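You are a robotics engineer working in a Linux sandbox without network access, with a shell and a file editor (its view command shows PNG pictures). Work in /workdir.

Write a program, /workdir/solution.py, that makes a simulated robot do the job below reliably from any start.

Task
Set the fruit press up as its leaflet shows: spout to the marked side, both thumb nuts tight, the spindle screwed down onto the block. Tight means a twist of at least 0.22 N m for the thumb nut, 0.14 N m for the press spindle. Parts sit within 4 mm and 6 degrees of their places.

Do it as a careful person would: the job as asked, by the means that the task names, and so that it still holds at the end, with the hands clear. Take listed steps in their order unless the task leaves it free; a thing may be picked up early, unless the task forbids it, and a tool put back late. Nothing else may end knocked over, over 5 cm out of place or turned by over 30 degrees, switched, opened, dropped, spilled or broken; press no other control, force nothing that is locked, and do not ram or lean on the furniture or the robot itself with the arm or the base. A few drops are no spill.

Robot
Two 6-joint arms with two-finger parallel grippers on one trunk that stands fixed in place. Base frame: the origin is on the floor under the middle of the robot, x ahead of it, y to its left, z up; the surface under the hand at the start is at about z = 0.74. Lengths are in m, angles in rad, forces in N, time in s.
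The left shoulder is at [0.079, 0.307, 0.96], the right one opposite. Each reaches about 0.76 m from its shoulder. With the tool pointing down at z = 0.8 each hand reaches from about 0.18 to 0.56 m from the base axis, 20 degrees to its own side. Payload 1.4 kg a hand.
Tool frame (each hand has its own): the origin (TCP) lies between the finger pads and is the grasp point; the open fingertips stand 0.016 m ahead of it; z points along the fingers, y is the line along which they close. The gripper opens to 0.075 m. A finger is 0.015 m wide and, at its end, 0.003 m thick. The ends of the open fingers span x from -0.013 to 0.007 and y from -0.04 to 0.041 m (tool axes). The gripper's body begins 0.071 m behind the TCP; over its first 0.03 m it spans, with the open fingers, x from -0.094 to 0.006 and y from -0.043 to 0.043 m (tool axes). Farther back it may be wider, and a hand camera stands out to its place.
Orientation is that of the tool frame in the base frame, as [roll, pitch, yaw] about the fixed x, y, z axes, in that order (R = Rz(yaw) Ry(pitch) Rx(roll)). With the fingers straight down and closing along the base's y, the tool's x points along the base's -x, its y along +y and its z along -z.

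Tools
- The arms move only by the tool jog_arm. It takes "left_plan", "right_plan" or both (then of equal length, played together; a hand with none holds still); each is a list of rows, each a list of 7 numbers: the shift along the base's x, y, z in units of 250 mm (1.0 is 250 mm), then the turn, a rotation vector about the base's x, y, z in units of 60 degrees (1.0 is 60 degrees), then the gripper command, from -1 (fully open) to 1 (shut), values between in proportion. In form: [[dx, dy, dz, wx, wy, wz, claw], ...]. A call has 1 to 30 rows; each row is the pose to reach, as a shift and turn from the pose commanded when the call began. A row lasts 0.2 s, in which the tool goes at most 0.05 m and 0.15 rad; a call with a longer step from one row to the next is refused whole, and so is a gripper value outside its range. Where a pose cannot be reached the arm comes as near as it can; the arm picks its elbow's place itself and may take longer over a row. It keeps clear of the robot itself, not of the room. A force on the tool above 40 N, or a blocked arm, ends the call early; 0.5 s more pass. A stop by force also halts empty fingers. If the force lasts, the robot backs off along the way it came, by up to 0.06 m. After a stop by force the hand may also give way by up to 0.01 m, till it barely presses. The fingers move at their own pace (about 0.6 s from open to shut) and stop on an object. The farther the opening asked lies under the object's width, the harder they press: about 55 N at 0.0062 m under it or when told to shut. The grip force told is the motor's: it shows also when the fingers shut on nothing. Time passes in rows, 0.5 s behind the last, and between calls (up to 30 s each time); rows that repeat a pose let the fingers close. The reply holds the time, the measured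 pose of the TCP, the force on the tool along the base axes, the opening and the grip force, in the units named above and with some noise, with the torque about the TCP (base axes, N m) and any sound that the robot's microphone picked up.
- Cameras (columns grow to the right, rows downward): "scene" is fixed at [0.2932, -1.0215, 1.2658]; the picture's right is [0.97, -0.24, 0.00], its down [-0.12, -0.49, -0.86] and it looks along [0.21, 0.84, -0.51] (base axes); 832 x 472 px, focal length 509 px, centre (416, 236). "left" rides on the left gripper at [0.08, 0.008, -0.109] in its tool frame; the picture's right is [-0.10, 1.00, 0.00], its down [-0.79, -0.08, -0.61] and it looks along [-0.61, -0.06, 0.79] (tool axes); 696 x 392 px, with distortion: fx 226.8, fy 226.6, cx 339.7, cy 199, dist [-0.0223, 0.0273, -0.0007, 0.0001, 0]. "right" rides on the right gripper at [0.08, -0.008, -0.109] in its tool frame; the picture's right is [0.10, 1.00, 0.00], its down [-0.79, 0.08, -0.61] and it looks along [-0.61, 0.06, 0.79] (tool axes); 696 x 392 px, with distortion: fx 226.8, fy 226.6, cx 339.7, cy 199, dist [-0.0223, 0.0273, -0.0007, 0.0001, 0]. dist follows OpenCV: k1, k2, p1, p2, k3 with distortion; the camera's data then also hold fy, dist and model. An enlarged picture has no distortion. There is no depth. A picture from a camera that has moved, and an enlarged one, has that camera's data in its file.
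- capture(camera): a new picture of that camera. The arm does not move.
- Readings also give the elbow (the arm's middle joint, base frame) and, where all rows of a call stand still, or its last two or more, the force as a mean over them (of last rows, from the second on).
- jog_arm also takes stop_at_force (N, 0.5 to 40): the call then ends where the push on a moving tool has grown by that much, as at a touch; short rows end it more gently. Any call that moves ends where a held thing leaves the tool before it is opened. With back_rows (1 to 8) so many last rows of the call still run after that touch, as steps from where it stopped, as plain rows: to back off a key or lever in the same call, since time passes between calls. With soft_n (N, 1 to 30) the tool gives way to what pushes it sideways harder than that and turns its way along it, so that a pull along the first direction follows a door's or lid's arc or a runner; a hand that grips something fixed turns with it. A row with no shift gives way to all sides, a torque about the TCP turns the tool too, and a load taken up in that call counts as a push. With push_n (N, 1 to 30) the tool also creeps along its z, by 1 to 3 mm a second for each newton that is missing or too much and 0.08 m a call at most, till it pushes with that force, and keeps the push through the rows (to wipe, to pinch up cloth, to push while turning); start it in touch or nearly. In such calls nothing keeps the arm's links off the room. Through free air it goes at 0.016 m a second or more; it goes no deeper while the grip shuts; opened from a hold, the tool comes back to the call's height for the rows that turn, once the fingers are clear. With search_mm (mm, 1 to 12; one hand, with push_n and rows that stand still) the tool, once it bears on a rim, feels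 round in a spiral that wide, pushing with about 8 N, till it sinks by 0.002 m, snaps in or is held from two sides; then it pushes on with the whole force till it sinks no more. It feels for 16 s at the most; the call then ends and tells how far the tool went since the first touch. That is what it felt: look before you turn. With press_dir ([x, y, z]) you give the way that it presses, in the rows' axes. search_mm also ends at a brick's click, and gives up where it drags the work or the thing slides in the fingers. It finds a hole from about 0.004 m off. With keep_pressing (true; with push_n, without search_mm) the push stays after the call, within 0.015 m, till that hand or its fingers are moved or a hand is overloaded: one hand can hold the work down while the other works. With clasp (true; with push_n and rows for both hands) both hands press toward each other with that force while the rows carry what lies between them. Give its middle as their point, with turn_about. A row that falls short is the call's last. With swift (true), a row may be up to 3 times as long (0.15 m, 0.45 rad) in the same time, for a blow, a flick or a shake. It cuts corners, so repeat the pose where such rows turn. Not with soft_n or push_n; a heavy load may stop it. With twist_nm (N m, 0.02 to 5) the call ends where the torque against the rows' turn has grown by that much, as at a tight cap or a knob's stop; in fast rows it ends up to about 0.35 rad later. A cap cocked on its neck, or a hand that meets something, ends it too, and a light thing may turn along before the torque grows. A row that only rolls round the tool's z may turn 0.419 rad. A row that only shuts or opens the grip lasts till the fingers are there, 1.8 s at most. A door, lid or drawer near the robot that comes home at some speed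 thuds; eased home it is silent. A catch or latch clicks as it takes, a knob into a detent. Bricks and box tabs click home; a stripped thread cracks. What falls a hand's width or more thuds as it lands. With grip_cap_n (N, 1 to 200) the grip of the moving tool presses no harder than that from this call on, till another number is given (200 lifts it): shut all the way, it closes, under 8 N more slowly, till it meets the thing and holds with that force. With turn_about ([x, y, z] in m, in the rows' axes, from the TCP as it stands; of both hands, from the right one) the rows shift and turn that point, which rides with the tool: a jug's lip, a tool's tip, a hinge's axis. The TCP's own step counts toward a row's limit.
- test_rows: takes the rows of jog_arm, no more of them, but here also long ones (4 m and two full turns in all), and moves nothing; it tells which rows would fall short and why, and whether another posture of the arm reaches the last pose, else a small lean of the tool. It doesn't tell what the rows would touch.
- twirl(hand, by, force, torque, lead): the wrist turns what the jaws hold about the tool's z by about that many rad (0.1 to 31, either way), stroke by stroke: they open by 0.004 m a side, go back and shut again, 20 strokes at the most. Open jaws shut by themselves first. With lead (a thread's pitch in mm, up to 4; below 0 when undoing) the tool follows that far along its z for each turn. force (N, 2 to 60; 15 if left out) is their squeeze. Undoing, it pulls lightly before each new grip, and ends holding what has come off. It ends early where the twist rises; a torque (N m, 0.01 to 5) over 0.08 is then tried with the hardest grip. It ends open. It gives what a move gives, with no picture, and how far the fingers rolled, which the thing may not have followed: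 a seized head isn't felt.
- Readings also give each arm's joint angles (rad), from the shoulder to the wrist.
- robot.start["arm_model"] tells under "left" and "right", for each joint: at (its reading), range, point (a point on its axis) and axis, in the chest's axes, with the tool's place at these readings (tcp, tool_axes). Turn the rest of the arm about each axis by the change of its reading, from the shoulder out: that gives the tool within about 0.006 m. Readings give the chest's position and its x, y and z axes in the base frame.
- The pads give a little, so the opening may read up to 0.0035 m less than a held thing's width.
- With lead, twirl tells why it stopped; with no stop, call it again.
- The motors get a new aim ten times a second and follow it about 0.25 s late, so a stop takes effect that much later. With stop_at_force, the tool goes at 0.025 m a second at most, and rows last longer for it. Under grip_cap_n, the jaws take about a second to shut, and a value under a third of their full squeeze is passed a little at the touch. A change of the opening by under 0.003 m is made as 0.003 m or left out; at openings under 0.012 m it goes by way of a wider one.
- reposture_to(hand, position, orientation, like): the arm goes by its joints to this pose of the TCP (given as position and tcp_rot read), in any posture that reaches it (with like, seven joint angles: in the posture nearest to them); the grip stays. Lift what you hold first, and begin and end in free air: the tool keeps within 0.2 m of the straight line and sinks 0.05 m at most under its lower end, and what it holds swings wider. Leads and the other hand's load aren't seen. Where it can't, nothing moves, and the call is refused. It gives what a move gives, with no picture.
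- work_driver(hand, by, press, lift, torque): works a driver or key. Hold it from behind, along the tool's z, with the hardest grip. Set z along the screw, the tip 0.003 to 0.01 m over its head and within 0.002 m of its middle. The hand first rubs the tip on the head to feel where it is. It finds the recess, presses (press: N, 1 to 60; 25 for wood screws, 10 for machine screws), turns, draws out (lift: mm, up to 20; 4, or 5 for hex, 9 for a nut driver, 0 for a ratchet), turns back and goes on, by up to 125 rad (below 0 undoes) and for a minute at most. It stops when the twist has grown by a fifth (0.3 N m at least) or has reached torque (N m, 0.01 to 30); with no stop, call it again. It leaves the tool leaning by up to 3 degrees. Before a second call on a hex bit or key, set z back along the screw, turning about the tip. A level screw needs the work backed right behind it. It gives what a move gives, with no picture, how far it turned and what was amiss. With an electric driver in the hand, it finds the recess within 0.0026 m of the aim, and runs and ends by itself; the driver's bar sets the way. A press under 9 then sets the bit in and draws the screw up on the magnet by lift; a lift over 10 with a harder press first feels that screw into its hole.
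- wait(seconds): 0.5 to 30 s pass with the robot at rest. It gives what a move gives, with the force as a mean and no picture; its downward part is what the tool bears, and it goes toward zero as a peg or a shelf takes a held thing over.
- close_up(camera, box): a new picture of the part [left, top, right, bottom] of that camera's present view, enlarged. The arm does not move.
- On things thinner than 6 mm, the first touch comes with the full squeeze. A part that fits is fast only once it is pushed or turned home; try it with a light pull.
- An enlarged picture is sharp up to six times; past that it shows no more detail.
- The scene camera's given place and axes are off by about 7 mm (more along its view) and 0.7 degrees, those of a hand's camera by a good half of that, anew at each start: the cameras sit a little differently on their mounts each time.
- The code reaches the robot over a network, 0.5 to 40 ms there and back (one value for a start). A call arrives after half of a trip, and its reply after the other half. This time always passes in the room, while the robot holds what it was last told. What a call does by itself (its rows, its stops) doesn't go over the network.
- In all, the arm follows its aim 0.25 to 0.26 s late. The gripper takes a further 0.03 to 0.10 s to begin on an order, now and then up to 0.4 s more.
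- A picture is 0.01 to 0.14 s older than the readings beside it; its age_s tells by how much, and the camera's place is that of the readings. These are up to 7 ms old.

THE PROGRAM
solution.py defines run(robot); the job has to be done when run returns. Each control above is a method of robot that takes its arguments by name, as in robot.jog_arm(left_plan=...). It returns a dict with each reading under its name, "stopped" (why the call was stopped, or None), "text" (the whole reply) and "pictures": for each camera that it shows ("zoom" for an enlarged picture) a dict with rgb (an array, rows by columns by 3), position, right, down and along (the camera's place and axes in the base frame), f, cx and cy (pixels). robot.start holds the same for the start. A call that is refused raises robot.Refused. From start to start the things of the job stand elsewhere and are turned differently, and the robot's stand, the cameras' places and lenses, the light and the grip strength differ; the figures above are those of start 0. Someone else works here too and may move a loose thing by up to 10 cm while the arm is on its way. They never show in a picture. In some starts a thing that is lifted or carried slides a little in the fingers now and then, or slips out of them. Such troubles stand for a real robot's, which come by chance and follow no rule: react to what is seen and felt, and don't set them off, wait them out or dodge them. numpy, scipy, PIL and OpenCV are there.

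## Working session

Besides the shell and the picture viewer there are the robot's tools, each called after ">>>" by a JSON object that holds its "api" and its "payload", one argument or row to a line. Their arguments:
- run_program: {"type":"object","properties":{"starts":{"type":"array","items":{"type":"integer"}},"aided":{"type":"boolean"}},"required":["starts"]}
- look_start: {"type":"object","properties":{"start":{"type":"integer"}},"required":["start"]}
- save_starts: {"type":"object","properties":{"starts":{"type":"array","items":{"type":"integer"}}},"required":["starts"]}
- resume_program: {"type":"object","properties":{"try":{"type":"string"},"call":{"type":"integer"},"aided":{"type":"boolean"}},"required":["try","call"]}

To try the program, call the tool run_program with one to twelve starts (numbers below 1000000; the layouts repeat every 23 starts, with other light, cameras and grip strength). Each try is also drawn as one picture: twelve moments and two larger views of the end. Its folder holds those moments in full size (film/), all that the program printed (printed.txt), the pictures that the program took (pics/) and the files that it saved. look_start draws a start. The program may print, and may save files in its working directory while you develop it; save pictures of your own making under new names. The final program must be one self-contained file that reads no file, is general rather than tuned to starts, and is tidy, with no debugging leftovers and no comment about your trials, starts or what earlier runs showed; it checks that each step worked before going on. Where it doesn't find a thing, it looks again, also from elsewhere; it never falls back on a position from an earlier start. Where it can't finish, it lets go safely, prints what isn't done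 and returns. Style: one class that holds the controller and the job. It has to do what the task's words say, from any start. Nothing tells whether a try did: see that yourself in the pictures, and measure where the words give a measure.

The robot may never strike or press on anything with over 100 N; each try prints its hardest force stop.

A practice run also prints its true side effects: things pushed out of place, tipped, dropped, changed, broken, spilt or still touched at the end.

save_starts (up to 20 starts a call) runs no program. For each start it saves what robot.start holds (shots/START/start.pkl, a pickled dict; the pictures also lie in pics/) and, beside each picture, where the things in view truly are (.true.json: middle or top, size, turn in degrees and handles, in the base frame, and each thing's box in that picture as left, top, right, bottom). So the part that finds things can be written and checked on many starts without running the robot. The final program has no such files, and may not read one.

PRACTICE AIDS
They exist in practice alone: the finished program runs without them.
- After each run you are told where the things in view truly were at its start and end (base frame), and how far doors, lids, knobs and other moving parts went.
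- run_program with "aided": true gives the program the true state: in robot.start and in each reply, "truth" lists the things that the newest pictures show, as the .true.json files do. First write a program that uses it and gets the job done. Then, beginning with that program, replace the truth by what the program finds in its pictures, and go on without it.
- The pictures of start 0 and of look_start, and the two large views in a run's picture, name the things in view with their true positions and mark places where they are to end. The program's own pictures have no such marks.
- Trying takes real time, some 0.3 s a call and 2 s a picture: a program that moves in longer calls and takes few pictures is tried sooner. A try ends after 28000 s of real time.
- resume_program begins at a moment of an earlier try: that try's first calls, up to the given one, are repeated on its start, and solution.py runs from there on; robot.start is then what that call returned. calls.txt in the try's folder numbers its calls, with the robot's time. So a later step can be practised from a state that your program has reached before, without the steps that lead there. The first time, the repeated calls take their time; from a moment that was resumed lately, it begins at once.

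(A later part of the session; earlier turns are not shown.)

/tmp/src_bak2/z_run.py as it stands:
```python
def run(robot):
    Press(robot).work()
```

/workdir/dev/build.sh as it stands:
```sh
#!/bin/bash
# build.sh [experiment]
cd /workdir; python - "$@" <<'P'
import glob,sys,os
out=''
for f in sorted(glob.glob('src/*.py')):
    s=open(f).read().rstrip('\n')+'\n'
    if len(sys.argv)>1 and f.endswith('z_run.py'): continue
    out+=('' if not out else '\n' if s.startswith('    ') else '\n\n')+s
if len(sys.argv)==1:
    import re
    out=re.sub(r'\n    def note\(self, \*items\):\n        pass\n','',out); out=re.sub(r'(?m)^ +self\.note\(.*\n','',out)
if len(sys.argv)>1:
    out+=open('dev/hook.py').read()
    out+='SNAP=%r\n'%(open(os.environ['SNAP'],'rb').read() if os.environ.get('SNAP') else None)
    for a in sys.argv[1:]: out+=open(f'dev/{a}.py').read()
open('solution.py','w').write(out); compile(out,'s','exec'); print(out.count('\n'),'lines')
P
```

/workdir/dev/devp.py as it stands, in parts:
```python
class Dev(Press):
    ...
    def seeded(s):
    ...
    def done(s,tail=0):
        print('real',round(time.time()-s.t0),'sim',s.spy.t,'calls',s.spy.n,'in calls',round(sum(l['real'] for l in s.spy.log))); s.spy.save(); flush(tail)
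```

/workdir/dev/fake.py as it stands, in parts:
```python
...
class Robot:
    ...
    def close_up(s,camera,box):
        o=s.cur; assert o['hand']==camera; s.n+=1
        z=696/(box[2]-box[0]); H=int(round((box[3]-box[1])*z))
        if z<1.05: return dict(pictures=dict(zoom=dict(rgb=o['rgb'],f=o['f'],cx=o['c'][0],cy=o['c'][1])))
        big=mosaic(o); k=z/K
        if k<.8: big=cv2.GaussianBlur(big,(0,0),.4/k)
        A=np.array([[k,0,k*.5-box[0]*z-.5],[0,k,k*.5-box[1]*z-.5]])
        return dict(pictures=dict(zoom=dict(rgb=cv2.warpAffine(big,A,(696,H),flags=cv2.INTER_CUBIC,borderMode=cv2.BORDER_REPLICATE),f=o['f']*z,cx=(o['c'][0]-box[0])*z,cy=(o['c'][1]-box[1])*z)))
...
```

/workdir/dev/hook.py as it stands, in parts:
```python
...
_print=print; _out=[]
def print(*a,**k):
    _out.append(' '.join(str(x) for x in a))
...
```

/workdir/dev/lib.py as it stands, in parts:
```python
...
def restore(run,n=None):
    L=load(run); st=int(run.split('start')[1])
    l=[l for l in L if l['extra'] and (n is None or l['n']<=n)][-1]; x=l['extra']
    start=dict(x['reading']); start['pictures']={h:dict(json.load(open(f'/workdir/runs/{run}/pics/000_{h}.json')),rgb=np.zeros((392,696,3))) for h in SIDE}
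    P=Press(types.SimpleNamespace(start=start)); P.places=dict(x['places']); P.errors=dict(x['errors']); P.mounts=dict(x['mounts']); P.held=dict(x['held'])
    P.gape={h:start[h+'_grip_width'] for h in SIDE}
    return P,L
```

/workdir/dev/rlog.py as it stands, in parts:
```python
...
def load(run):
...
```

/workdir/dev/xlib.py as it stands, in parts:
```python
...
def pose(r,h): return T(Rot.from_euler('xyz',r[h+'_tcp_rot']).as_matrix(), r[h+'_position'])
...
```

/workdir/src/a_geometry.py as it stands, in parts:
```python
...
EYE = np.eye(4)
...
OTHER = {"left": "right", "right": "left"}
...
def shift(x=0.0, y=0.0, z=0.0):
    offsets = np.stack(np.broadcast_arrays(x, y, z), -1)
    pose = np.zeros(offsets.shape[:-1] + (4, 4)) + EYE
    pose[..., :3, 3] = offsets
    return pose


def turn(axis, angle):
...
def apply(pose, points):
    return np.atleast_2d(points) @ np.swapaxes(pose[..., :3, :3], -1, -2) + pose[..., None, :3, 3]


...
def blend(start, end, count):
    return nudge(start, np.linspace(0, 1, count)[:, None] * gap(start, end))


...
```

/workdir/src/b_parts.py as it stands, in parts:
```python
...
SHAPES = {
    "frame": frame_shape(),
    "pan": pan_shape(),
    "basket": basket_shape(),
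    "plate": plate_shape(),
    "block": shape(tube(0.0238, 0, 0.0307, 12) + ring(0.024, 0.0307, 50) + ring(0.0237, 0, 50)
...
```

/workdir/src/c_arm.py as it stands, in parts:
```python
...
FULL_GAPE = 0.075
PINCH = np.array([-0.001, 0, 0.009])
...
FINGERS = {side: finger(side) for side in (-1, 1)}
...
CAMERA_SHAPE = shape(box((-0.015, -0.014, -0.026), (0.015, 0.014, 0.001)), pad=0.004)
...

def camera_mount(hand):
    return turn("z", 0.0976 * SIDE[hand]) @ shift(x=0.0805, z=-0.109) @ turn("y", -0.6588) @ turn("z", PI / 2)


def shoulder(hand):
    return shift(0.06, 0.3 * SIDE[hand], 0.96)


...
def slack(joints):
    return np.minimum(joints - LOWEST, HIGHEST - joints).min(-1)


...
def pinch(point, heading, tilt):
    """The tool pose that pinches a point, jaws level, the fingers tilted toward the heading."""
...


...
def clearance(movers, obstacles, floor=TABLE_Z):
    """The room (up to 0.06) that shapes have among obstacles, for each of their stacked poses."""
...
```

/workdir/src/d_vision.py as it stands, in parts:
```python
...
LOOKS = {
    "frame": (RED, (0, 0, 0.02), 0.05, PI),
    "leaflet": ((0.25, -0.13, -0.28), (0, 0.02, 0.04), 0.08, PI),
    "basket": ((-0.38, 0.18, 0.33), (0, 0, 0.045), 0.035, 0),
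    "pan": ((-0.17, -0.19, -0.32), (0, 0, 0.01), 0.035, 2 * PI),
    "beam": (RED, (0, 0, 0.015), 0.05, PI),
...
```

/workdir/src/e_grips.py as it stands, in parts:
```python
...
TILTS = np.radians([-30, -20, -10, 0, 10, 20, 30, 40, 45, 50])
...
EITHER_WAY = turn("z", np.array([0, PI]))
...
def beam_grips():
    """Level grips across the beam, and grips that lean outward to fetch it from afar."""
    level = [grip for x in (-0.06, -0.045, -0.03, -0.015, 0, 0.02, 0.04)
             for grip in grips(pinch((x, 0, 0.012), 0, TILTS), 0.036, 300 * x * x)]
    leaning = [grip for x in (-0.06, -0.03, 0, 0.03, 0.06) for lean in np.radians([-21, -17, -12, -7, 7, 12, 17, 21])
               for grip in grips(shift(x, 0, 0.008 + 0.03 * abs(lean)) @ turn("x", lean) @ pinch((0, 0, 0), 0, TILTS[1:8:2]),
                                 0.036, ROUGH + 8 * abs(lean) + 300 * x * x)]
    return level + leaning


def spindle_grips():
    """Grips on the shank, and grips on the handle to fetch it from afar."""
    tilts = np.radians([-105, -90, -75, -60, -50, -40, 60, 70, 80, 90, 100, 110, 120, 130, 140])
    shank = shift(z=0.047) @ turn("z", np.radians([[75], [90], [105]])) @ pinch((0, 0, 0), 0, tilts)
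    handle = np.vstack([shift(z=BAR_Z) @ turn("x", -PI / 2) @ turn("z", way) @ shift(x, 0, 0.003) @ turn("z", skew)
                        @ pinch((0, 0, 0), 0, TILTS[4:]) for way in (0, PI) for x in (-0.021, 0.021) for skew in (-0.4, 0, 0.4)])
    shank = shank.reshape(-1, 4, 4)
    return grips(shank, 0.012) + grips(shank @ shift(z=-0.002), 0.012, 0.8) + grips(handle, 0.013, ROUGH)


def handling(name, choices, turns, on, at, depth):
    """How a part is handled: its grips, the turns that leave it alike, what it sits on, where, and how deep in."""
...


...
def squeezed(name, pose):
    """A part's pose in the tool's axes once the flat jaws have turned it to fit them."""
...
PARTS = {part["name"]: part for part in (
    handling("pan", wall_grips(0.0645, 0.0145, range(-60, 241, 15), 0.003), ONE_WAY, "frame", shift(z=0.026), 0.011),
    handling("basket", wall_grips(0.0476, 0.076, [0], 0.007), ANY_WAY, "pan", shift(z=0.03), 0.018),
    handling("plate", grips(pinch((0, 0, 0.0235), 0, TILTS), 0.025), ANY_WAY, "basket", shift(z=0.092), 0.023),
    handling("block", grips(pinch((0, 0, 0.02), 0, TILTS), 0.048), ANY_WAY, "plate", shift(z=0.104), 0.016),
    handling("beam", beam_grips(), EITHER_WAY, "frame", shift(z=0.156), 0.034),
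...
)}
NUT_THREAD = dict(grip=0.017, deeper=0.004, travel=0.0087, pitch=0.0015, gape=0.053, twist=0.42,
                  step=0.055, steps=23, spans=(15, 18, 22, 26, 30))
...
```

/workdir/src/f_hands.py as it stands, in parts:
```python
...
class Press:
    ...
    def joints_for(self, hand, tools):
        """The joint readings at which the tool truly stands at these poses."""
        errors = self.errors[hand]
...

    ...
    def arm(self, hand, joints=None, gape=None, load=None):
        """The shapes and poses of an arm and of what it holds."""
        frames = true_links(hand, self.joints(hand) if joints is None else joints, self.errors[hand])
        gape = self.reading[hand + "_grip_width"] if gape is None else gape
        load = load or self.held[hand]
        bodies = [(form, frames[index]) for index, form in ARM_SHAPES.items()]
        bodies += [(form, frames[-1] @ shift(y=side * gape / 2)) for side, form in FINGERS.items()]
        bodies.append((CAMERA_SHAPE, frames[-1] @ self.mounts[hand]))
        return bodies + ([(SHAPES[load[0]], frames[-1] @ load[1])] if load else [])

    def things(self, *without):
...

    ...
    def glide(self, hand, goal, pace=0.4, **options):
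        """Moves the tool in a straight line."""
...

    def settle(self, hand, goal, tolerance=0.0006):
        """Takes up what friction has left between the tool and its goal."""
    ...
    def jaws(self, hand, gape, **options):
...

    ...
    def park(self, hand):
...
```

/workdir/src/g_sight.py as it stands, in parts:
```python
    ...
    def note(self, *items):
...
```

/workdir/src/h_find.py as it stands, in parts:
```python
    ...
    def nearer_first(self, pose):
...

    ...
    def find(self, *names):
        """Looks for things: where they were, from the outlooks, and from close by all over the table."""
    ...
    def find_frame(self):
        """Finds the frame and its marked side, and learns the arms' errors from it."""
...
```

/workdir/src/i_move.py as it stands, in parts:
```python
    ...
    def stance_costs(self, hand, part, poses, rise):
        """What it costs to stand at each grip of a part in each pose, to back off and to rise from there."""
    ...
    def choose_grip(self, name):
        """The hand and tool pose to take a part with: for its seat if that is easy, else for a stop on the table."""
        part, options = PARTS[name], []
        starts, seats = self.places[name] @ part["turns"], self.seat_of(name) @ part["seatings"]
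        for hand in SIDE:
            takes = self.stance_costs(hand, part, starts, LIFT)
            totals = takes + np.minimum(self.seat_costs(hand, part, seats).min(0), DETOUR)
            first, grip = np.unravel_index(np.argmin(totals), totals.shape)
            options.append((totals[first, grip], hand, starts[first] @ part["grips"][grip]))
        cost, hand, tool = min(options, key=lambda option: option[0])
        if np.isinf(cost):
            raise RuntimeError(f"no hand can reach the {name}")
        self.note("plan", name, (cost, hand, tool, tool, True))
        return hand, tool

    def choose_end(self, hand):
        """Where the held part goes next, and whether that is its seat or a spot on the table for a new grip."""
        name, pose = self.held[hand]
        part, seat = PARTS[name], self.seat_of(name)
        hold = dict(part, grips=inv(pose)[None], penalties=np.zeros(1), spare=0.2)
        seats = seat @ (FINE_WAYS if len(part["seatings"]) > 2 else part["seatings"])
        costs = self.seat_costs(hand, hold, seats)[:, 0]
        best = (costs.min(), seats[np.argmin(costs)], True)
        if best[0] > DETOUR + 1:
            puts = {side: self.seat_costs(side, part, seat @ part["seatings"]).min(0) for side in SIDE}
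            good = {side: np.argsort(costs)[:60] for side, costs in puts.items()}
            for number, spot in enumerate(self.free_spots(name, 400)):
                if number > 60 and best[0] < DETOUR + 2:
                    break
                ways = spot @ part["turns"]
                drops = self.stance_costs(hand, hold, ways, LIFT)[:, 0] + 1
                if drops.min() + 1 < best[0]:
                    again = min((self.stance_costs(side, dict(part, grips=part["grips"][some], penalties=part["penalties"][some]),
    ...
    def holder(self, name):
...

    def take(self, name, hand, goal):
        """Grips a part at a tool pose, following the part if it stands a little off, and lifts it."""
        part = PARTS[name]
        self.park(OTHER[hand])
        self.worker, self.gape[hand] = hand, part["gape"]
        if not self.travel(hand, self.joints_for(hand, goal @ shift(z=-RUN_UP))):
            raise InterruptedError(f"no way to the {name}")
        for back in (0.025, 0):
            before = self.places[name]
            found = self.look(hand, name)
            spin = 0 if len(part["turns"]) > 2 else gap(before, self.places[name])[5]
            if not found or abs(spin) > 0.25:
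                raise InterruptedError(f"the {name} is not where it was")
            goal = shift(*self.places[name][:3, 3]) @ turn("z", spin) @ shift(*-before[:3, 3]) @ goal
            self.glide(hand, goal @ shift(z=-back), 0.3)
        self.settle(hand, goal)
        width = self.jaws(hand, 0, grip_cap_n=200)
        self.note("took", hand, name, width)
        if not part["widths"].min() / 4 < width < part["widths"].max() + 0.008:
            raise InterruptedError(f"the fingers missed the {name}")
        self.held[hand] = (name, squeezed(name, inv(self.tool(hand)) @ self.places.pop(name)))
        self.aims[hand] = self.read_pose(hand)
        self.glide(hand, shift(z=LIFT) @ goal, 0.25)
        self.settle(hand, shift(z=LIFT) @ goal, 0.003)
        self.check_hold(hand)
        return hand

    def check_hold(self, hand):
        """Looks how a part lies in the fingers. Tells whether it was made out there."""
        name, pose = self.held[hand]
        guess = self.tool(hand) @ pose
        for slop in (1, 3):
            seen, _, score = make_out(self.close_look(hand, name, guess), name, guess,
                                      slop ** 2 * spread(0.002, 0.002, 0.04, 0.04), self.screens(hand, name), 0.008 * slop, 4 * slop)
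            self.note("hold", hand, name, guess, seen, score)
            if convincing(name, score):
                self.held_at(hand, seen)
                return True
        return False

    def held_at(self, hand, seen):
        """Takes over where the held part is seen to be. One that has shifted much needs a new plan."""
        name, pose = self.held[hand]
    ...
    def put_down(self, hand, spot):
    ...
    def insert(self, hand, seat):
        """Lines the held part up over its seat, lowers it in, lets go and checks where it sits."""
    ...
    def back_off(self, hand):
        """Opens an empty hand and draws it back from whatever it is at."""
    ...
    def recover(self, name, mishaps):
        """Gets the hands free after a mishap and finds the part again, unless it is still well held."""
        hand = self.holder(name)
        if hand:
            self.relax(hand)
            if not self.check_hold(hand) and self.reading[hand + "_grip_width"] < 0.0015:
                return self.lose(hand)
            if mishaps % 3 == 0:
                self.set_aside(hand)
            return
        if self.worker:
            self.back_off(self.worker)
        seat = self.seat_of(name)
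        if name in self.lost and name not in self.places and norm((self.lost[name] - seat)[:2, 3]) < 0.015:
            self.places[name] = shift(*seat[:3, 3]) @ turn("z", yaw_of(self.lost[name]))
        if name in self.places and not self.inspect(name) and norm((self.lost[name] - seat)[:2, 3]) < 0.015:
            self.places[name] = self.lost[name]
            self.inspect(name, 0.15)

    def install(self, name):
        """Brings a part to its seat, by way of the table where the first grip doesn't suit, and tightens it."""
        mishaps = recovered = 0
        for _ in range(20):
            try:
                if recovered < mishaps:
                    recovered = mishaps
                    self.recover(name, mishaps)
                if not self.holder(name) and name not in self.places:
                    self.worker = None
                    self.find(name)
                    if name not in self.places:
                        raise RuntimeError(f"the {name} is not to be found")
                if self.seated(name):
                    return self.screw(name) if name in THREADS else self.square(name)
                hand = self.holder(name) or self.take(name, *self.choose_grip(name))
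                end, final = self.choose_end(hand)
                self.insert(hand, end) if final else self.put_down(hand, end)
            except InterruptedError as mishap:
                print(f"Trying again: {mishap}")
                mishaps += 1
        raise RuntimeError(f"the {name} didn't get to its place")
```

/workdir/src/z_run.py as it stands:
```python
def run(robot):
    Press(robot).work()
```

```bash
cd /workdir/dev; export OMP_NUM_THREADS=1; sed -n '/^\[458 /,/^\[516 /p' ../runs/019_start1/dev.txt | cut -c1-230 | head -60; python - <<'P'
import pickle,numpy as np
L=pickle.load(open('../runs/019_start1/log.pkl','rb'))
for l in L:
    if l['n'] in (458,459,460,478,479,480,498,499,500,513,514,515) and l['name']=='jog_arm':
        r=l['r']; h='left' if 'left_plan' in l['args'] else 'right'
        print(l['n'],h,r['time_s'],r[h+'_position'],r[h+'_contact_force'],r[h+'_grip_width'],r[h+'_grasp_force'],len(l['args'][h+'_plan']),np.round(l['args'][h+'_plan'][-1],2))
P
```

```text
[458 548s] hold left beam 0.77 [0.2, 0.2, -0.2, -1.2, 0.3, -0.8] 
[458 548s] plan beam left cost 0.93 final tilt 48 heading -89 at 
  [459] stopped: stopped in row 6 (left hand): the held thing left the tool; the commanded pose is now the measured one
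Trying again: stopped in row 6 (left hand): the held thing left the tool; the commanded pose is now the measured one
[465 562s] scan right beam 0.86 0.84 [ 0.3051 -0.2203  0.7396] vs true [-0.6, 0.2, -0.4, -0.2, -0.2, -0.5]
[467 564s] look right beam 0.86 [0.2, 0.1, -0.0, -0.0, -0.1, 0.1] vs true [-0.4, 0.3, -0.4, -0.3, -0.3, -0.4]
[467 564s] plan beam right cost 2.2 final tilt 20 heading 71 at [ 0.    -0.     0.012]
[469 570s] look right beam 0.79 [-2.2, -3.2, 1.9, -0.1, 0.0, 0.0] vs true [-2.6, -3.0, 1.5, -0.3, -0.3, -0.4]
[471 572s] look right beam 0.79 [0.3, -1.2, 0.4, -0.0, 0.0, -0.3] vs true [-2.3, -4.2, 1.9, -0.4, -0.3, -0.7]
[478 578s] took right beam 0.0359
  [479] stopped: stopped in row 6 (right hand): the held thing left the tool; the commanded pose is now the measured one
Trying again: stopped in row 6 (right hand): the held thing left the tool; the commanded pose is now the measured one
  [483] text: right hand out of reach, approached as far as the arm can: row 6 (row 6: the arm would meet the robot's body; short by 0.01 m and 0.017 rad)
[485 588s] scan right beam 0.76 1.0 [ 0.2978 -0.2121  0.7397] vs true [0.1, 0.4, -0.3, 0.2, -0.5, 0.1]
[487 591s] look right beam 0.85 [-1.0, -0.0, 0.5, -0.1, -0.1, 0.3] vs true [-1.0, 0.4, 0.2, 0.0, -0.6, 0.4]
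[487 591s] plan beam right cost 2.14 final tilt 20 heading 71 at [-0.    -0.     0.012]
[489 596s] look right beam 0.8 [-1.9, -3.3, 0.8, -0.2, 0.1, -0.1] vs true [-2.9, -2.9, 1.0, -0.1, -0.5, 0.3]
[491 598s] look right beam 0.8 [0.5, -1.7, 1.0, -0.1, 0.0, -0.2] vs true [-2.5, -4.6, 2.0, -0.2, -0.5, 0.1]
[498 604s] took right beam 0.0359
  [499] stopped: stopped in row 6 (right hand): the held thing left the tool; the commanded pose is now the measured one
Trying again: stopped in row 6 (right hand): the held thing left the tool; the commanded pose is now the measured one
[505 615s] scan right beam 0.8 1.0 [ 0.3001 -0.2082  0.7399] vs true [-0.6, 0.3, -0.1, 0.1, -0.4, -0.3]
[507 618s] look right beam 0.87 [-0.6, 0.8, 0.2, -0.0, -0.0, 0.4] vs true [-1.2, 1.1, 0.2, 0.0, -0.4, 0.1]
[507 618s] plan beam right cost 2.14 final tilt 20 heading 72 at [ 0.    -0.     0.012]
[509 623s] look right beam 0.79 [-1.7, -4.2, 0.9, -0.2, 0.1, 0.0] vs true [-2.9, -3.1, 1.1, -0.1, -0.4, 0.1]
[511 625s] look right beam 0.79 [0.2, -1.3, 0.8, -0.0, 0.0, -0.4] vs true [-2.7, -4.4, 1.9, -0.2, -0.4, -0.3]
[513 627s] took right beam 0.0359
[516 630s] hold right beam 0.74 [-0.1, -0.1, 0.1, 0.1, 0.1, -0.2] 
459 left 551.4 [0.3223, -0.2125, 0.9294] [0.5, 0.4, 0.9] 0.0 46.0 9 [ 0.15  0.27  0.43  0.02 -0.03 -0.2   1.  ]
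460 left 552.5 [0.3223, -0.2125, 0.9295] [0.1, 1.1, 0.1] 0.02 0.0 2 [-0.    0.    0.   -0.    0.   -0.    0.47]
478 right 577.9 [0.3067, -0.2151, 0.7619] [-1.8, -0.5, -0.1] 0.0359 60.1 2 [ 0.  0.  0.  0. -0.  0.  1.]
479 right 579.8 [0.3062, -0.2147, 0.7957] [0.0, 0.0, 0.6] 0.0 46.3 6 [ 0.   -0.    0.14 -0.   -0.    0.    1.  ]
480 right 580.9 [0.3064, -0.215, 0.7958] [0.0, 0.3, -0.3] 0.02 0.0 2 [ 0.   -0.    0.   -0.    0.    0.    0.47]
498 right 604.2 [0.2982, -0.2077, 0.7618] [-0.2, -0.1, 0.7] 0.0359 60.5 2 [ 0. -0.  0.  0. -0.  0.  1.]
499 right 605.9 [0.2979, -0.2076, 0.7952] [-0.4, -0.4, -1.0] 0.0 41.2 6 [ 0.   -0.    0.14 -0.   -0.   -0.    1.  ]
500 right 607.0 [0.2979, -0.2079, 0.795] [0.5, -0.2, 0.8] 0.02 0.0 2 [ 0.    0.    0.    0.   -0.    0.    0.47]
513 right 627.4 [0.3011, -0.2046, 0.7616] [1.2, 2.0, 0.8] 0.0359 60.1 2 [-0. -0.  0.  0. -0. -0.  1.]
514 right 629.1 [0.3015, -0.2016, 0.7858] [-1.8, -0.8, -5.6] 0.0359 59.8 6 [ 0.    0.    0.14  0.   -0.01 -0.    1.  ]
515 right 630.5 [0.3009, -0.2027, 0.7962] [0.2, 0.9, -4.7] 0.0359 60.0 4 [-0.   -0.01  0.05 -0.02  0.01  0.    1.  ]
```

```bash
cd /workdir; cp -r src /tmp/src_bak3; python - <<'P'
import re
def sub(f,a,b):
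    s=open(f).read(); assert s.count(a)==1,(f,a,s.count(a)); open(f,'w').write(s.replace(a,b))
sub('src/e_grips.py','for lean in np.radians([-21, -17, -12, -7, 7, 12, 17, 21])','for lean in np.radians([-12, -7, 7, 12])')
sub('src/e_grips.py','''def spindle_grips():''','''def towing_grips():
    """Skewed grips that reach farthest out across the beam. They only serve to draw it along the table."""
    poses = np.array([shift(x) @ turn("z", side * skew) @ turn("x", side * lean) @ pinch((0, 0, 0), 0, tilt)
                      for x in (-0.03, 0, 0.03, 0.06) for side in (-1, 1) for skew in np.radians([15, 22, 29, 36])
                      for lean in np.radians([0, 7, 13]) for tilt in TILTS[-4:]])
    fingers = [(form, poses @ shift(y=side * FULL_GAPE / 2)) for side, form in FINGERS.items()]
    poses = shift(z=0.003 - clearance(fingers, [], 0)) @ poses
    return [(pose, FULL_GAPE, 5 * abs(pose[0, 1]) + 10 * abs(pose[2, 1]) + 200 * pose[0, 3] ** 2) for pose in poses]


def spindle_grips():''')
sub('src/e_grips.py','''NUT_THREAD =''','''TOWING = handling("beam", towing_grips(), EITHER_WAY, "frame", EYE, 0)
NUT_THREAD =''')
sub('src/i_move.py','''        if np.isinf(cost):
            raise RuntimeError(f"no hand can reach the {name}")
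        self.note("plan", name, (cost, hand, tool, tool, True))
        return hand, tool
''','''        self.note("plan", name, (cost, hand, tool, tool, True))
        return (hand, tool) if np.isfinite(cost) else None

    def choose_tow(self, hand):
        """The tool pose at which to catch hold of the beam, and the pull that brings it nearer past other things."""
        beam, options = self.places["beam"], []
        starts, inward = beam @ EITHER_WAY, np.arctan2(*(shoulder(hand) - beam)[1::-1, 3])
        for aside in np.linspace(-0.9, 0.9, 7):
            pull = shift(*np.outer([np.cos(inward + aside), np.sin(inward + aside)], [0, 0.03, 0.06]))
            costs = np.max([self.stance_costs(hand, TOWING, step @ starts, 0.01) for step in pull], 0)
            for first, grip in zip(*np.nonzero(costs < costs.min() + 2)):
                tool = starts[first] @ TOWING["grips"][grip]
                swept = pull[:, None] @ blend(beam, tool @ squeezed("beam", inv(tool) @ beam), 3)
                room = clearance([(SHAPES["beam"], swept)], self.things("beam"), 0).min()
                options.append((costs[first, grip] + aside ** 2 - 100 * min(room, 0.02), tool, pull[-1]))
        if not options:
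            raise RuntimeError("no hand can reach the beam")
        self.note("plan", "beam", (min(o[0] for o in options), hand, min(options, key=lambda option: option[0])[1], beam, True))
        return min(options, key=lambda option: option[0])[1:]
''')
sub('src/i_move.py','''    def take(self, name, hand, goal):
        """Grips a part at a tool pose, following the part if it stands a little off, and lifts it."""
        part = PARTS[name]
        self.park(OTHER[hand])
''','''    def close_in(self, part, hand, goal):
        """Brings open jaws round a part, following the part if it stands a little off. Gives the tool's pose."""
        name = part["name"]
        self.park(OTHER[hand])
''')
sub('src/i_move.py','''        self.settle(hand, goal)
        width = self.jaws(hand, 0, grip_cap_n=200)
''','''        self.settle(hand, goal)
        return goal

    def tow(self):
        """Draws the beam nearer along the table, with a light grip."""
        hand = self.nearer_first(self.places["beam"])[0]
        goal, pull = self.choose_tow(hand)
        goal = self.close_in(TOWING, hand, goal)
        if self.jaws(hand, 0, grip_cap_n=20) < 0.02:
            raise InterruptedError("the fingers missed the beam")
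        self.note("towing", self.reading[hand + "_grip_width"])
        self.glide(hand, pull @ goal, 0.2)
        self.note("towed", self.reading[hand + "_grip_width"], self.reading[hand + "_contact_force"])
        self.back_off(hand)
        self.lost["beam"] = pull @ self.places.pop("beam")

    def take(self, name):
        """Grips a part and lifts it. A beam that lies too far for that is towed nearer instead."""
        part, choice = PARTS[name], self.choose_grip(name)
        if choice is None:
            if name != "beam":
                raise RuntimeError(f"no hand can reach the {name}")
            return self.tow()
        hand = choice[0]
        goal = self.close_in(part, *choice)
        width = self.jaws(hand, 0, grip_cap_n=200)
''')
sub('src/i_move.py','''        self.check_hold(hand)
        return hand
''','''        self.check_hold(hand)
''')
sub('src/i_move.py','''                hand = self.holder(name) or self.take(name, *self.choose_grip(name))
                end, final = self.choose_end(hand)
                self.insert(hand, end) if final else self.put_down(hand, end)
''','''                hand = self.holder(name)
                if hand:
                    end, final = self.choose_end(hand)
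                    self.insert(hand, end) if final else self.put_down(hand, end)
                else:
                    self.take(name)
''')
sub('src/i_move.py','''        for _ in range(20):
            try:
                if recovered''','''        for _ in range(40):
            try:
                if recovered''')
P
cd dev; cat > r2.py <<'P'
from lib import *
fingers=[(form, TOWING['grips']@shift(y=side*FULL_GAPE/2)) for side,form in FINGERS.items()]
c=clearance(fingers,[(SHAPES['beam'],EYE)],-1); print(np.round(c.reshape(4,2,4,3,4)[1,0]*1000,1).reshape(4,12)); print(np.round(TOWING['penalties'].reshape(4,2,4,3,4)[1,0],1).reshape(4,12))
for run in sys.argv[1:]:
    P,L=restore(run,int(os.environ.get('N',365))); P.bench=P.places['frame']; P.fence=(.5,-1)
    B=P.places['beam']
    for dx in (0,.02,.04,.06):
        P.places['beam']=shift(dx)@B; t=time.time()
        print(run,P.places['beam'][:2,3],P.choose_grip('beam') is not None,end=' ')
        try:
            T,pull=P.choose_tow('right'); g=inv(P.places['beam'])@T
            print(apply(g,PINCH)[0],'skew',round(np.degrees(np.arcsin(g[0,1]))),'lean',round(np.degrees(np.arcsin(g[2,1]))),'tilt',round(np.degrees(np.arccos(-T[2,2]))),pull[:2,3],round(slack(P.joints_for('right',T)),2),round(time.time()-t,1))
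        except RuntimeError as e: print(e)
P
OMP_NUM_THREADS=1 python r2.py 019_start15 019_start13 019_start1 019_start17
```

```text
[[13.6 12.9 12.7 10.5 13.8 13.8 12.3 11.1 14.9 14.4 13.2 13. ]
 [10.   9.   8.6  8.3 10.9 10.7 10.7 10.3 12.8 12.8 12.8 11.9]
 [ 7.9  4.7  4.2  3.8  8.7  7.2  7.1  7.1 10.3 10.2 10.2 10.2]
 [ 4.7  4.   2.9  0.8  7.5  6.6  5.4  4.   7.3  7.1  7.1  7.1]]
[[1.3 1.3 1.3 1.3 2.5 2.5 2.5 2.5 3.5 3.5 3.5 3.5]
 [1.9 1.9 1.9 1.9 3.1 3.1 3.1 3.1 4.1 4.1 4.1 4.1]
 [2.4 2.4 2.4 2.4 3.6 3.6 3.6 3.6 4.6 4.6 4.6 4.6]
 [2.9 2.9 2.9 2.9 4.1 4.1 4.1 4.1 5.1 5.1 5.1 5.1]]
019_start15 [ 0.6564 -0.4742] False [-0.      0.      0.0129] skew -29 lean 0 tilt 50 [-0.038   0.0464] 0.41 4.0
019_start15 [ 0.6764 -0.4742] False [-0.     -0.      0.0129] skew -36 lean 0 tilt 50 [-0.0577  0.0163] 0.34 3.0
019_start15 [ 0.6964 -0.4742] False [-0.     -0.      0.0178] skew -36 lean 7 tilt 50 [-0.0579  0.0158] 0.29 2.2
019_start15 [ 0.7164 -0.4742] False [-0.      0.      0.0218] skew -35 lean 13 tilt 51 [-0.058   0.0154] 0.19 1.7
019_start13 [ 0.6181 -0.5353] False [0.     0.     0.0129] skew -15 lean 0 tilt 45 [-0.0553  0.0233] 0.33 3.1
019_start13 [ 0.6381 -0.5353] False [-0.      0.      0.0129] skew -22 lean 0 tilt 50 [-0.0598  0.0052] 0.44 2.6
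019_start13 [ 0.6581 -0.5353] False [-0.      0.      0.0129] skew -29 lean 0 tilt 50 [-0.0598  0.0045] 0.35 2.1
019_start13 [ 0.6781 -0.5353] False [0.     0.     0.0129] skew -36 lean 0 tilt 50 [-0.0561  0.0213] 0.21 1.7
019_start1 [ 0.6561 -0.2374] False [-0.06   -0.      0.0129] skew -29 lean 0 tilt 50 [-0.0322 -0.0506] 0.45 14.7
019_start1 [ 0.6761 -0.2374] False [-0.06    0.      0.0218] skew -21 lean -13 tilt 51 [-0.0458 -0.0387] 0.5 11.0
019_start1 [ 0.6961 -0.2374] False no hand can reach the beam
019_start1 [ 0.7161 -0.2374] False no hand can reach the beam
019_start17 [ 0.6498 -0.3886] False [-0.     -0.      0.0129] skew -29 lean 0 tilt 50 [-0.0593  0.0089] 0.2 5.3
019_start17 [ 0.6698 -0.3886] False [ 0.03   -0.      0.0129] skew -36 lean 0 tilt 50 [-0.0301  0.0519] 0.29 3.5
019_start17 [ 0.6898 -0.3886] False [0.03   0.     0.0178] skew -36 lean 7 tilt 51 [-0.0443  0.0404] 0.31 2.3
019_start17 [ 0.7098 -0.3886] False [0.03   0.     0.0218] skew -35 lean 13 tilt 51 [-0.0594  0.0081] 0.26 1.2
```

```bash
cd /workdir; python - <<'P'
def sub(f,a,b):
    s=open(f).read(); assert s.count(a)==1,(f,a,s.count(a)); open(f,'w').write(s.replace(a,b))
sub('src/e_grips.py','''    fingers = [(form, poses @ shift(y=side * FULL_GAPE / 2)) for side, form in FINGERS.items()]
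    poses = shift(z=0.003 - clearance(fingers, [], 0)) @ poses
    return [(pose, FULL_GAPE, 5 * abs(pose[0, 1]) + 10 * abs(pose[2, 1]) + 200 * pose[0, 3] ** 2) for pose in poses]
''','''    poses = shift(z=0.003 - clearance(jaw_bodies(poses, FULL_GAPE), [], 0)) @ poses
    rooms = clearance(jaw_bodies(poses, FULL_GAPE), [(SHAPES["beam"], EYE)], -1)
    return [(pose, FULL_GAPE, 0.015 / room + 8 * abs(pose[2, 1]) + 200 * pose[0, 3] ** 2)
            for pose, room in zip(poses, rooms) if room > 0.003]
''')
sub('src/c_arm.py','''def camera_mount(hand):''','''def jaw_bodies(tool, gape):
    return [(form, tool @ shift(y=side * gape / 2)) for side, form in FINGERS.items()]


def camera_mount(hand):''')
sub('src/f_hands.py','''        bodies += [(form, frames[-1] @ shift(y=side * gape / 2)) for side, form in FINGERS.items()]
        bodies.append((CAMERA_SHAPE, frames[-1] @ self.mounts[hand]))
''','''        bodies += jaw_bodies(frames[-1], gape) + [(CAMERA_SHAPE, frames[-1] @ self.mounts[hand])]
''')
P
cat > dev/e13.py <<'P'
def run(robot):
    p=Dev(robot)
    def tb(tag):
        r=p.robot.close_up(camera='scene',box=[416,150,832,400]); cv2.imwrite(f'z{p.spy.n}_{tag}.png',r['pictures']['zoom']['rgb'][...,::-1])
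        for t in p.spy.truth:
            if t['name']=='cross beam': print('TRUE',tag,t['centre'],t['yaw'],t['tilt'])
    note=p.note
    def n2(w,*a):
        note(w,*a)
        if w in('towing','towed'): tb(w)
    p.note=n2
    class Done(Exception): pass
    def ce(hand): raise Done()
    try:
        p.seeded(); p.fence=(.5,-1); p.choose_end=ce
        p.find('leaflet') if p.places.pop('leaflet') is not None else 0
        tb('before'); p.install('beam')
    except Done: tb('held')
    except Exception: print(traceback.format_exc())
    finally:
        for l in _out:
            if l.startswith(('Trying','Giving','Traceback','TRUE')) or ' plan ' in l or ' tow' in l or ' took' in l: _print(l[:150] if l[:5]!='Trace' else l[-300:])
        p.done(1)
P
dev/build.sh devp e13
```

```text
1890 lines
```

>>> {"api": "run_program", "payload": {
  "starts": [1,13,15,17],
  "aided": true
}}

```text
start 1: the program ran to its end; ended at 69 s after 30 calls; force stops 0; side effects: none; picture: runs/020_start1/film.png
truly, at the start (base frame, m): juice pan middle [0.594, 0.182, 0.751], turned -115.0 degrees; slatted press basket middle [0.315, -0.275, 0.782], turned -157.0 degrees; pressing plate middle [0.391, 0.279, 0.754], turned -104.0 degrees; packing block middle [0.257, 0.062, 0.756], turned 93.0 degrees; cross beam middle [0.659, -0.235, 0.751], turned -84.0 degrees; thumb nut middle [0.331, -0.389, 0.793], turned -74.0 degrees; thumb nut middle [0.345, -0.437, 0.793], turned -74.0 degrees; press spindle middle [0.467, -0.442, 0.748], turned 36.0 degrees; press frame middle [0.495, -0.1, 0.833], turned -90.0 degrees; spindle rest middle [0.346, -0.442, 0.761], turned -74.0 degrees
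truly, at the end (base frame, m): juice pan middle [0.594, 0.182, 0.751], turned -115.0 degrees; slatted press basket middle [0.315, -0.275, 0.782], turned -157.0 degrees; pressing plate middle [0.391, 0.279, 0.754], turned -104.0 degrees; packing block middle [0.257, 0.062, 0.756], turned 93.0 degrees; cross beam middle [0.659, -0.235, 0.751], turned -84.0 degrees; thumb nut middle [0.331, -0.389, 0.793], turned -74.0 degrees; thumb nut middle [0.345, -0.437, 0.793], turned -74.0 degrees; press spindle middle [0.467, -0.442, 0.748], turned 36.0 degrees; press frame middle [0.495, -0.1, 0.833], turned -90.0 degrees; spindle rest middle [0.346, -0.442, 0.761], turned -74.0 degrees
1); p.choose_end=ce
    ~~~~~~~~^^
  File "solution.py", line 1859, in seeded
    for h in SIDE: s.learn_arm(h)
                   ~~~~~~~~~~~^^^
  File "solution.py", line 1093, in learn_arm
    raise RuntimeError("the press frame can't be made out")
RuntimeError: the press frame can't be made out

real 83 sim 68.8 calls 30 in calls 54

start 13: the program ran to its end; ended at 68 s after 30 calls; force stops 0; side effects: none; picture: runs/020_start13/film.png
truly, at the start (base frame, m): juice pan middle [0.457, 0.167, 0.751], turned -82.0 degrees; slatted press basket middle [0.616, -0.316, 0.782], turned -14.0 degrees; pressing plate middle [0.453, 0.353, 0.754], turned 28.0 degrees; packing block middle [0.674, 0.124, 0.756], turned -26.0 degrees; cross beam middle [0.618, -0.533, 0.751], turned -87.0 degrees; thumb nut middle [0.374, -0.3, 0.793], turned -71.0 degrees; thumb nut middle [0.391, -0.347, 0.793], turned -71.0 degrees; press spindle middle [0.506, -0.329, 0.748], turned 82.0 degrees; spindle rest middle [0.392, -0.352, 0.761], turned -71.0 degrees; press frame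 middle [0.495, -0.1, 0.833], turned -90.0 degrees
truly, at the end (base frame, m): juice pan middle [0.457, 0.167, 0.751], turned -82.0 degrees; slatted press basket middle [0.616, -0.316, 0.782], turned -14.0 degrees; pressing plate middle [0.453, 0.353, 0.754], turned 28.0 degrees; packing block middle [0.674, 0.124, 0.756], turned -26.0 degrees; cross beam middle [0.618, -0.533, 0.751], turned -87.0 degrees; thumb nut middle [0.374, -0.3, 0.793], turned -71.0 degrees; thumb nut middle [0.391, -0.347, 0.793], turned -71.0 degrees; press spindle middle [0.506, -0.329, 0.748], turned 82.0 degrees; spindle rest middle [0.392, -0.352, 0.761], turned -71.0 degrees; press frame middle [0.495, -0.1, 0.833], turned -90.0 degrees
1); p.choose_end=ce
    ~~~~~~~~^^
  File "solution.py", line 1859, in seeded
    for h in SIDE: s.learn_arm(h)
                   ~~~~~~~~~~~^^^
  File "solution.py", line 1093, in learn_arm
    raise RuntimeError("the press frame can't be made out")
RuntimeError: the press frame can't be made out

real 84 sim 68.2 calls 30 in calls 55

start 15: the program ran to its end; ended at 65 s after 30 calls; force stops 0; side effects: none; picture: runs/020_start15/film.png
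truly, at the start (base frame, m): juice pan middle [0.502, 0.141, 0.751], turned 3.0 degrees; slatted press basket middle [0.287, -0.231, 0.782], turned -172.0 degrees; pressing plate middle [0.349, 0.236, 0.754], turned -162.0 degrees; packing block middle [0.633, 0.206, 0.756], turned 161.0 degrees; cross beam middle [0.657, -0.474, 0.751], turned -92.0 degrees; thumb nut middle [0.371, -0.401, 0.793], turned -63.0 degrees; thumb nut middle [0.394, -0.446, 0.793], turned -63.0 degrees; press spindle middle [0.519, -0.539, 0.748], turned 147.0 degrees; spindle rest middle [0.396, -0.45, 0.761], turned -63.0 degrees; press frame middle [0.495, -0.1, 0.833], turned -90.0 degrees
truly, at the end (base frame, m): juice pan middle [0.502, 0.141, 0.751], turned 3.0 degrees; slatted press basket middle [0.287, -0.231, 0.782], turned -172.0 degrees; pressing plate middle [0.349, 0.236, 0.754], turned -162.0 degrees; packing block middle [0.633, 0.206, 0.756], turned 161.0 degrees; cross beam middle [0.657, -0.474, 0.751], turned -92.0 degrees; thumb nut middle [0.371, -0.401, 0.793], turned -63.0 degrees; thumb nut middle [0.394, -0.446, 0.793], turned -63.0 degrees; press spindle middle [0.519, -0.539, 0.748], turned 147.0 degrees; press frame middle [0.495, -0.1, 0.833], turned -90.0 degrees; spindle rest middle [0.396, -0.45, 0.761], turned -63.0 degrees
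1); p.choose_end=ce
    ~~~~~~~~^^
  File "solution.py", line 1859, in seeded
    for h in SIDE: s.learn_arm(h)
                   ~~~~~~~~~~~^^^
  File "solution.py", line 1093, in learn_arm
    raise RuntimeError("the press frame can't be made out")
RuntimeError: the press frame can't be made out

real 78 sim 65.0 calls 30 in calls 50

start 17: the program ran to its end; ended at 149 s after 103 calls; force stops 0; side effects: press beam is still touched; picture: runs/020_start17/film.png
truly, at the start (base frame, m): juice pan middle [0.466, 0.184, 0.751], turned -69.0 degrees; slatted press basket middle [0.492, -0.249, 0.782], turned 173.0 degrees; pressing plate middle [0.359, 0.359, 0.754], turned -123.0 degrees; packing block middle [0.611, 0.34, 0.756], turned -110.0 degrees; cross beam middle [0.648, -0.385, 0.751], turned -99.0 degrees; thumb nut middle [0.424, -0.381, 0.793], turned -115.0 degrees; thumb nut middle [0.403, -0.426, 0.793], turned -115.0 degrees; press spindle middle [0.565, -0.443, 0.748], turned -33.0 degrees; spindle rest middle [0.401, -0.431, 0.761], turned -115.0 degrees; press frame middle [0.545, -0.05, 0.833], turned -90.0 degrees
truly, at the end (base frame, m): juice pan middle [0.466, 0.184, 0.751], turned -69.0 degrees; slatted press basket middle [0.492, -0.249, 0.782], turned 173.0 degrees; pressing plate middle [0.359, 0.359, 0.754], turned -123.0 degrees; packing block middle [0.611, 0.34, 0.756], turned -110.0 degrees; cross beam middle [0.599, -0.364, 0.784], turned -115.0 degrees; thumb nut middle [0.424, -0.381, 0.793], turned -115.0 degrees; thumb nut middle [0.403, -0.426, 0.793], turned -115.0 degrees; press spindle middle [0.531, -0.431, 0.749], turned -23.0 degrees; spindle rest middle [0.401, -0.431, 0.761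], turned -115.0 degrees; press frame middle [0.545, -0.05, 0.833], turned -90.0 degrees
TRUE before [0.648, -0.385, 0.751] -99.0 0
[62 92s] plan beam left cost inf final tilt 30 heading -99 at [-0.06   0.     0.012]
[62 92s] plan beam right cost 3.06 final tilt 45 heading 59 at [-0.03    0.      0.0178]
[74 114s] towing 0.0374
TRUE towing [0.646, -0.38, 0.751] -113.0 0
[76 119s] towed 0.037 [6.9, -3.3, -0.2]
TRUE towed [0.6, -0.364, 0.751] -115.0 1
[87 133s] plan beam right cost 3.49 final tilt 50 heading 65 at [0.015 0.    0.012]
[98 144s] took right beam 0.0358
TRUE held [0.599, -0.364, 0.784] -115.0 0
real 173 sim 148.4 calls 103 in calls 128
```

```bash
cd /workdir; python - <<'P'
s=open('dev/e13.py').read()
s=s.replace("p.seeded(); p.fence=(.5,-1); p.choose_end=ce\n        p.find('leaflet') if p.places.pop('leaflet') is not None else 0\n","p.find_frame(); p.find(*list(LOOKS)[1:]); p.fence=(.5,-1); p.choose_end=ce\n")
open('dev/e13.py','w').write(s)
P
dev/build.sh devp e13
```

```text
1889 lines
```

>>> {"api": "run_program", "payload": {
  "starts": [1,13,15],
  "aided": true
}}

```text
start 1: the program ran to its end; ended at 321 s after 182 calls; force stops 0; side effects: none; picture: runs/021_start1/film.png
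truly, at the start (base frame, m): juice pan middle [0.594, 0.182, 0.751], turned -115.0 degrees; slatted press basket middle [0.315, -0.275, 0.782], turned -157.0 degrees; pressing plate middle [0.391, 0.279, 0.754], turned -104.0 degrees; packing block middle [0.257, 0.062, 0.756], turned 93.0 degrees; cross beam middle [0.659, -0.235, 0.751], turned -84.0 degrees; thumb nut middle [0.331, -0.389, 0.793], turned -74.0 degrees; thumb nut middle [0.345, -0.437, 0.793], turned -74.0 degrees; press spindle middle [0.467, -0.442, 0.748], turned 36.0 degrees; press frame middle [0.495, -0.1, 0.833], turned -90.0 degrees; spindle rest middle [0.346, -0.442, 0.761], turned -74.0 degrees
truly, at the end (base frame, m): juice pan middle [0.594, 0.182, 0.751], turned -115.0 degrees; slatted press basket middle [0.315, -0.275, 0.782], turned -157.0 degrees; pressing plate middle [0.391, 0.279, 0.754], turned -104.0 degrees; packing block middle [0.257, 0.062, 0.756], turned 93.0 degrees; cross beam middle [0.69, -0.234, 0.751], turned -84.0 degrees; thumb nut middle [0.331, -0.389, 0.793], turned -74.0 degrees; thumb nut middle [0.345, -0.437, 0.793], turned -74.0 degrees; press spindle middle [0.467, -0.442, 0.748], turned 36.0 degrees; press leaflet middle [0.813, -0.215, 0.873], turned -90.0 degrees; press frame middle [0.495, -0.1, 0.833], turned -90.0 degrees; spindle rest middle [0.346, -0.442, 0.761], turned -74.0 degrees
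TRUE before [0.659, -0.235, 0.751] -84.0 0
[94 133s] plan beam left cost inf final tilt 30 heading -84 at [-0.06   0.     0.012]
[94 133s] plan beam right cost 1.8 final tilt 42 heading 81 at [-0.03   -0.      0.0218]
Trying again: stopped in row 1 (right hand): the held thing left the tool; the commanded pose is now the measured one
[109 165s] plan beam left cost inf final tilt 30 heading -88 at [-0.06   0.     0.012]
[109 165s] plan beam right cost 1.93 final tilt 42 heading 77 at [-0.03   -0.      0.0218]
Trying again: stopped in row 2 (right hand): the held thing left the tool; the commanded pose is now the measured one
[124 196s] plan beam left cost inf final tilt 30 heading -94 at [-0.06   0.     0.012]
[124 196s] plan beam right cost 3.42 final tilt 42 heading -72 at [0.06   0.     0.0218]
Trying again: stopped in row 1 (right hand): the held thing left the tool; the commanded pose is now the measured one
[139 229s] plan beam left cost inf final tilt 30 heading -85 at [-0.06   0.     0.012]
[139 229s] plan beam right cost 3.06 final tilt 47 heading 73 at [-0.06    0.      0.0219]
[150 256s] towing 0.0392
TRUE towing [0.678, -0.233, 0.751] -92.0 0
Trying again: stopped in row 2 (right hand): the held thing left the tool; the commanded pose is now the measured one
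[156 264s] plan beam left cost inf final tilt 30 heading -96 at [-0.06  -0.     0.012]
[156 264s] plan beam right cost 3.56 final tilt 42 heading -67 at [ 0.06   -0.      0.0218]
Trying again: stopped in row 1 (right hand): the held thing left the tool; the commanded pose is now the measured one
[182 321s] plan beam left cost inf final tilt 30 heading -84 at [-0.06  -0.     0.012]
 return self.tow()
           ~~~~~~~~^^
  File "solution.py", line 1425, in tow
    goal, pull = self.choose_tow(hand)
                 ~~~~~~~~~~~~~~~^^^^^^
  File "solution.py", line 1370, in choose_tow
    raise RuntimeError("no hand can reach the beam")
RuntimeError: no hand can reach the beam

real 367 sim 321.4 calls 182 in calls 256

start 13: the program ran to its end; ended at 217 s after 171 calls; force stops 0; side effects: press beam is still touched; picture: runs/021_start13/film.png
truly, at the start (base frame, m): juice pan middle [0.457, 0.167, 0.751], turned -82.0 degrees; slatted press basket middle [0.616, -0.316, 0.782], turned -14.0 degrees; pressing plate middle [0.453, 0.353, 0.754], turned 28.0 degrees; packing block middle [0.674, 0.124, 0.756], turned -26.0 degrees; cross beam middle [0.618, -0.533, 0.751], turned -87.0 degrees; thumb nut middle [0.374, -0.3, 0.793], turned -71.0 degrees; thumb nut middle [0.391, -0.347, 0.793], turned -71.0 degrees; press spindle middle [0.506, -0.329, 0.748], turned 82.0 degrees; spindle rest middle [0.392, -0.352, 0.761], turned -71.0 degrees; press frame middle [0.495, -0.1, 0.833], turned -90.0 degrees
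truly, at the end (base frame, m): juice pan middle [0.457, 0.167, 0.751], turned -82.0 degrees; slatted press basket middle [0.616, -0.316, 0.782], turned -14.0 degrees; pressing plate middle [0.453, 0.353, 0.754], turned 28.0 degrees; packing block middle [0.674, 0.124, 0.756], turned -26.0 degrees; cross beam middle [0.558, -0.517, 0.782], turned -71.0 degrees; thumb nut middle [0.374, -0.3, 0.793], turned -71.0 degrees; thumb nut middle [0.391, -0.347, 0.793], turned -71.0 degrees; press spindle middle [0.506, -0.329, 0.748], turned 82.0 degrees; spindle rest middle [0.392, -0.352, 0.761], turned -71.0 degrees; press frame middle [0.495, -0.1, 0.833], turned -90.0 degrees
TRUE before [0.618, -0.533, 0.751] -87.0 0
[133 167s] plan beam left cost inf final tilt 30 heading -87 at [-0.06   0.     0.012]
[133 167s] plan beam right cost 0.44 final tilt 50 heading -72 at [ 0.03   -0.      0.0129]
[144 185s] towing 0.036
TRUE towing [0.611, -0.536, 0.751] -72.0 0
[146 189s] towed 0.036 [3.9, -1.0, -0.3]
TRUE towed [0.56, -0.519, 0.751] -72.0 1
[156 203s] plan beam right cost 2.86 final tilt 40 heading -72 at [-0.     0.     0.012]
[167 214s] took right beam 0.036
TRUE held [0.558, -0.517, 0.782] -71.0 1
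real 257 sim 217.2 calls 171 in calls 197

start 15: the program ran to its end; ended at 201 s after 142 calls; force stops 0; side effects: press beam is still touched; picture: runs/021_start15/film.png
truly, at the start (base frame, m): juice pan middle [0.502, 0.141, 0.751], turned 3.0 degrees; slatted press basket middle [0.287, -0.231, 0.782], turned -172.0 degrees; pressing plate middle [0.349, 0.236, 0.754], turned -162.0 degrees; packing block middle [0.633, 0.206, 0.756], turned 161.0 degrees; cross beam middle [0.657, -0.474, 0.751], turned -92.0 degrees; thumb nut middle [0.371, -0.401, 0.793], turned -63.0 degrees; thumb nut middle [0.394, -0.446, 0.793], turned -63.0 degrees; press spindle middle [0.519, -0.539, 0.748], turned 147.0 degrees; spindle rest middle [0.396, -0.45, 0.761], turned -63.0 degrees; press frame middle [0.495, -0.1, 0.833], turned -90.0 degrees
truly, at the end (base frame, m): juice pan middle [0.502, 0.141, 0.751], turned 3.0 degrees; slatted press basket middle [0.287, -0.231, 0.782], turned -172.0 degrees; pressing plate middle [0.349, 0.236, 0.754], turned -162.0 degrees; packing block middle [0.633, 0.206, 0.756], turned 161.0 degrees; cross beam middle [0.615, -0.443, 0.787], turned -72.0 degrees; thumb nut middle [0.371, -0.401, 0.793], turned -63.0 degrees; thumb nut middle [0.394, -0.446, 0.793], turned -63.0 degrees; press spindle middle [0.519, -0.539, 0.748], turned 147.0 degrees; spindle rest middle [0.396, -0.45, 0.761], turned -63.0 degrees; press frame middle [0.495, -0.1, 0.833], turned -90.0 degrees; press leaflet middle [0.803, -0.078, 0.873], turned -91.0 degrees
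TRUE before [0.657, -0.474, 0.751] -92.0 0
[83 121s] plan beam left cost inf final tilt 30 heading -93 at [-0.06   0.     0.012]
[83 121s] plan beam right cost 0.71 final tilt 50 heading -71 at [-0.     -0.      0.0178]
[94 138s] towing 0.0384
TRUE towing [0.657, -0.476, 0.751] -79.0 1
[96 141s] towed 0.0359 [4.8, -1.3, 0.0]
TRUE towed [0.628, -0.445, 0.753] -72.0 8
[106 156s] plan beam right cost 2.15 final tilt 50 heading -72 at [-0.     0.     0.012]
[117 169s] took right beam 0.0359
Trying again: stopped in row 6 (right hand): the held thing left the tool; the commanded pose is now the measured one
[126 184s] plan beam right cost 2.04 final tilt 50 heading -72 at [-0.    -0.     0.012]
[137 196s] took right beam 0.0359
TRUE held [0.615, -0.443, 0.787] -72.0 1
real 212 sim 200.8 calls 142 in calls 169
```

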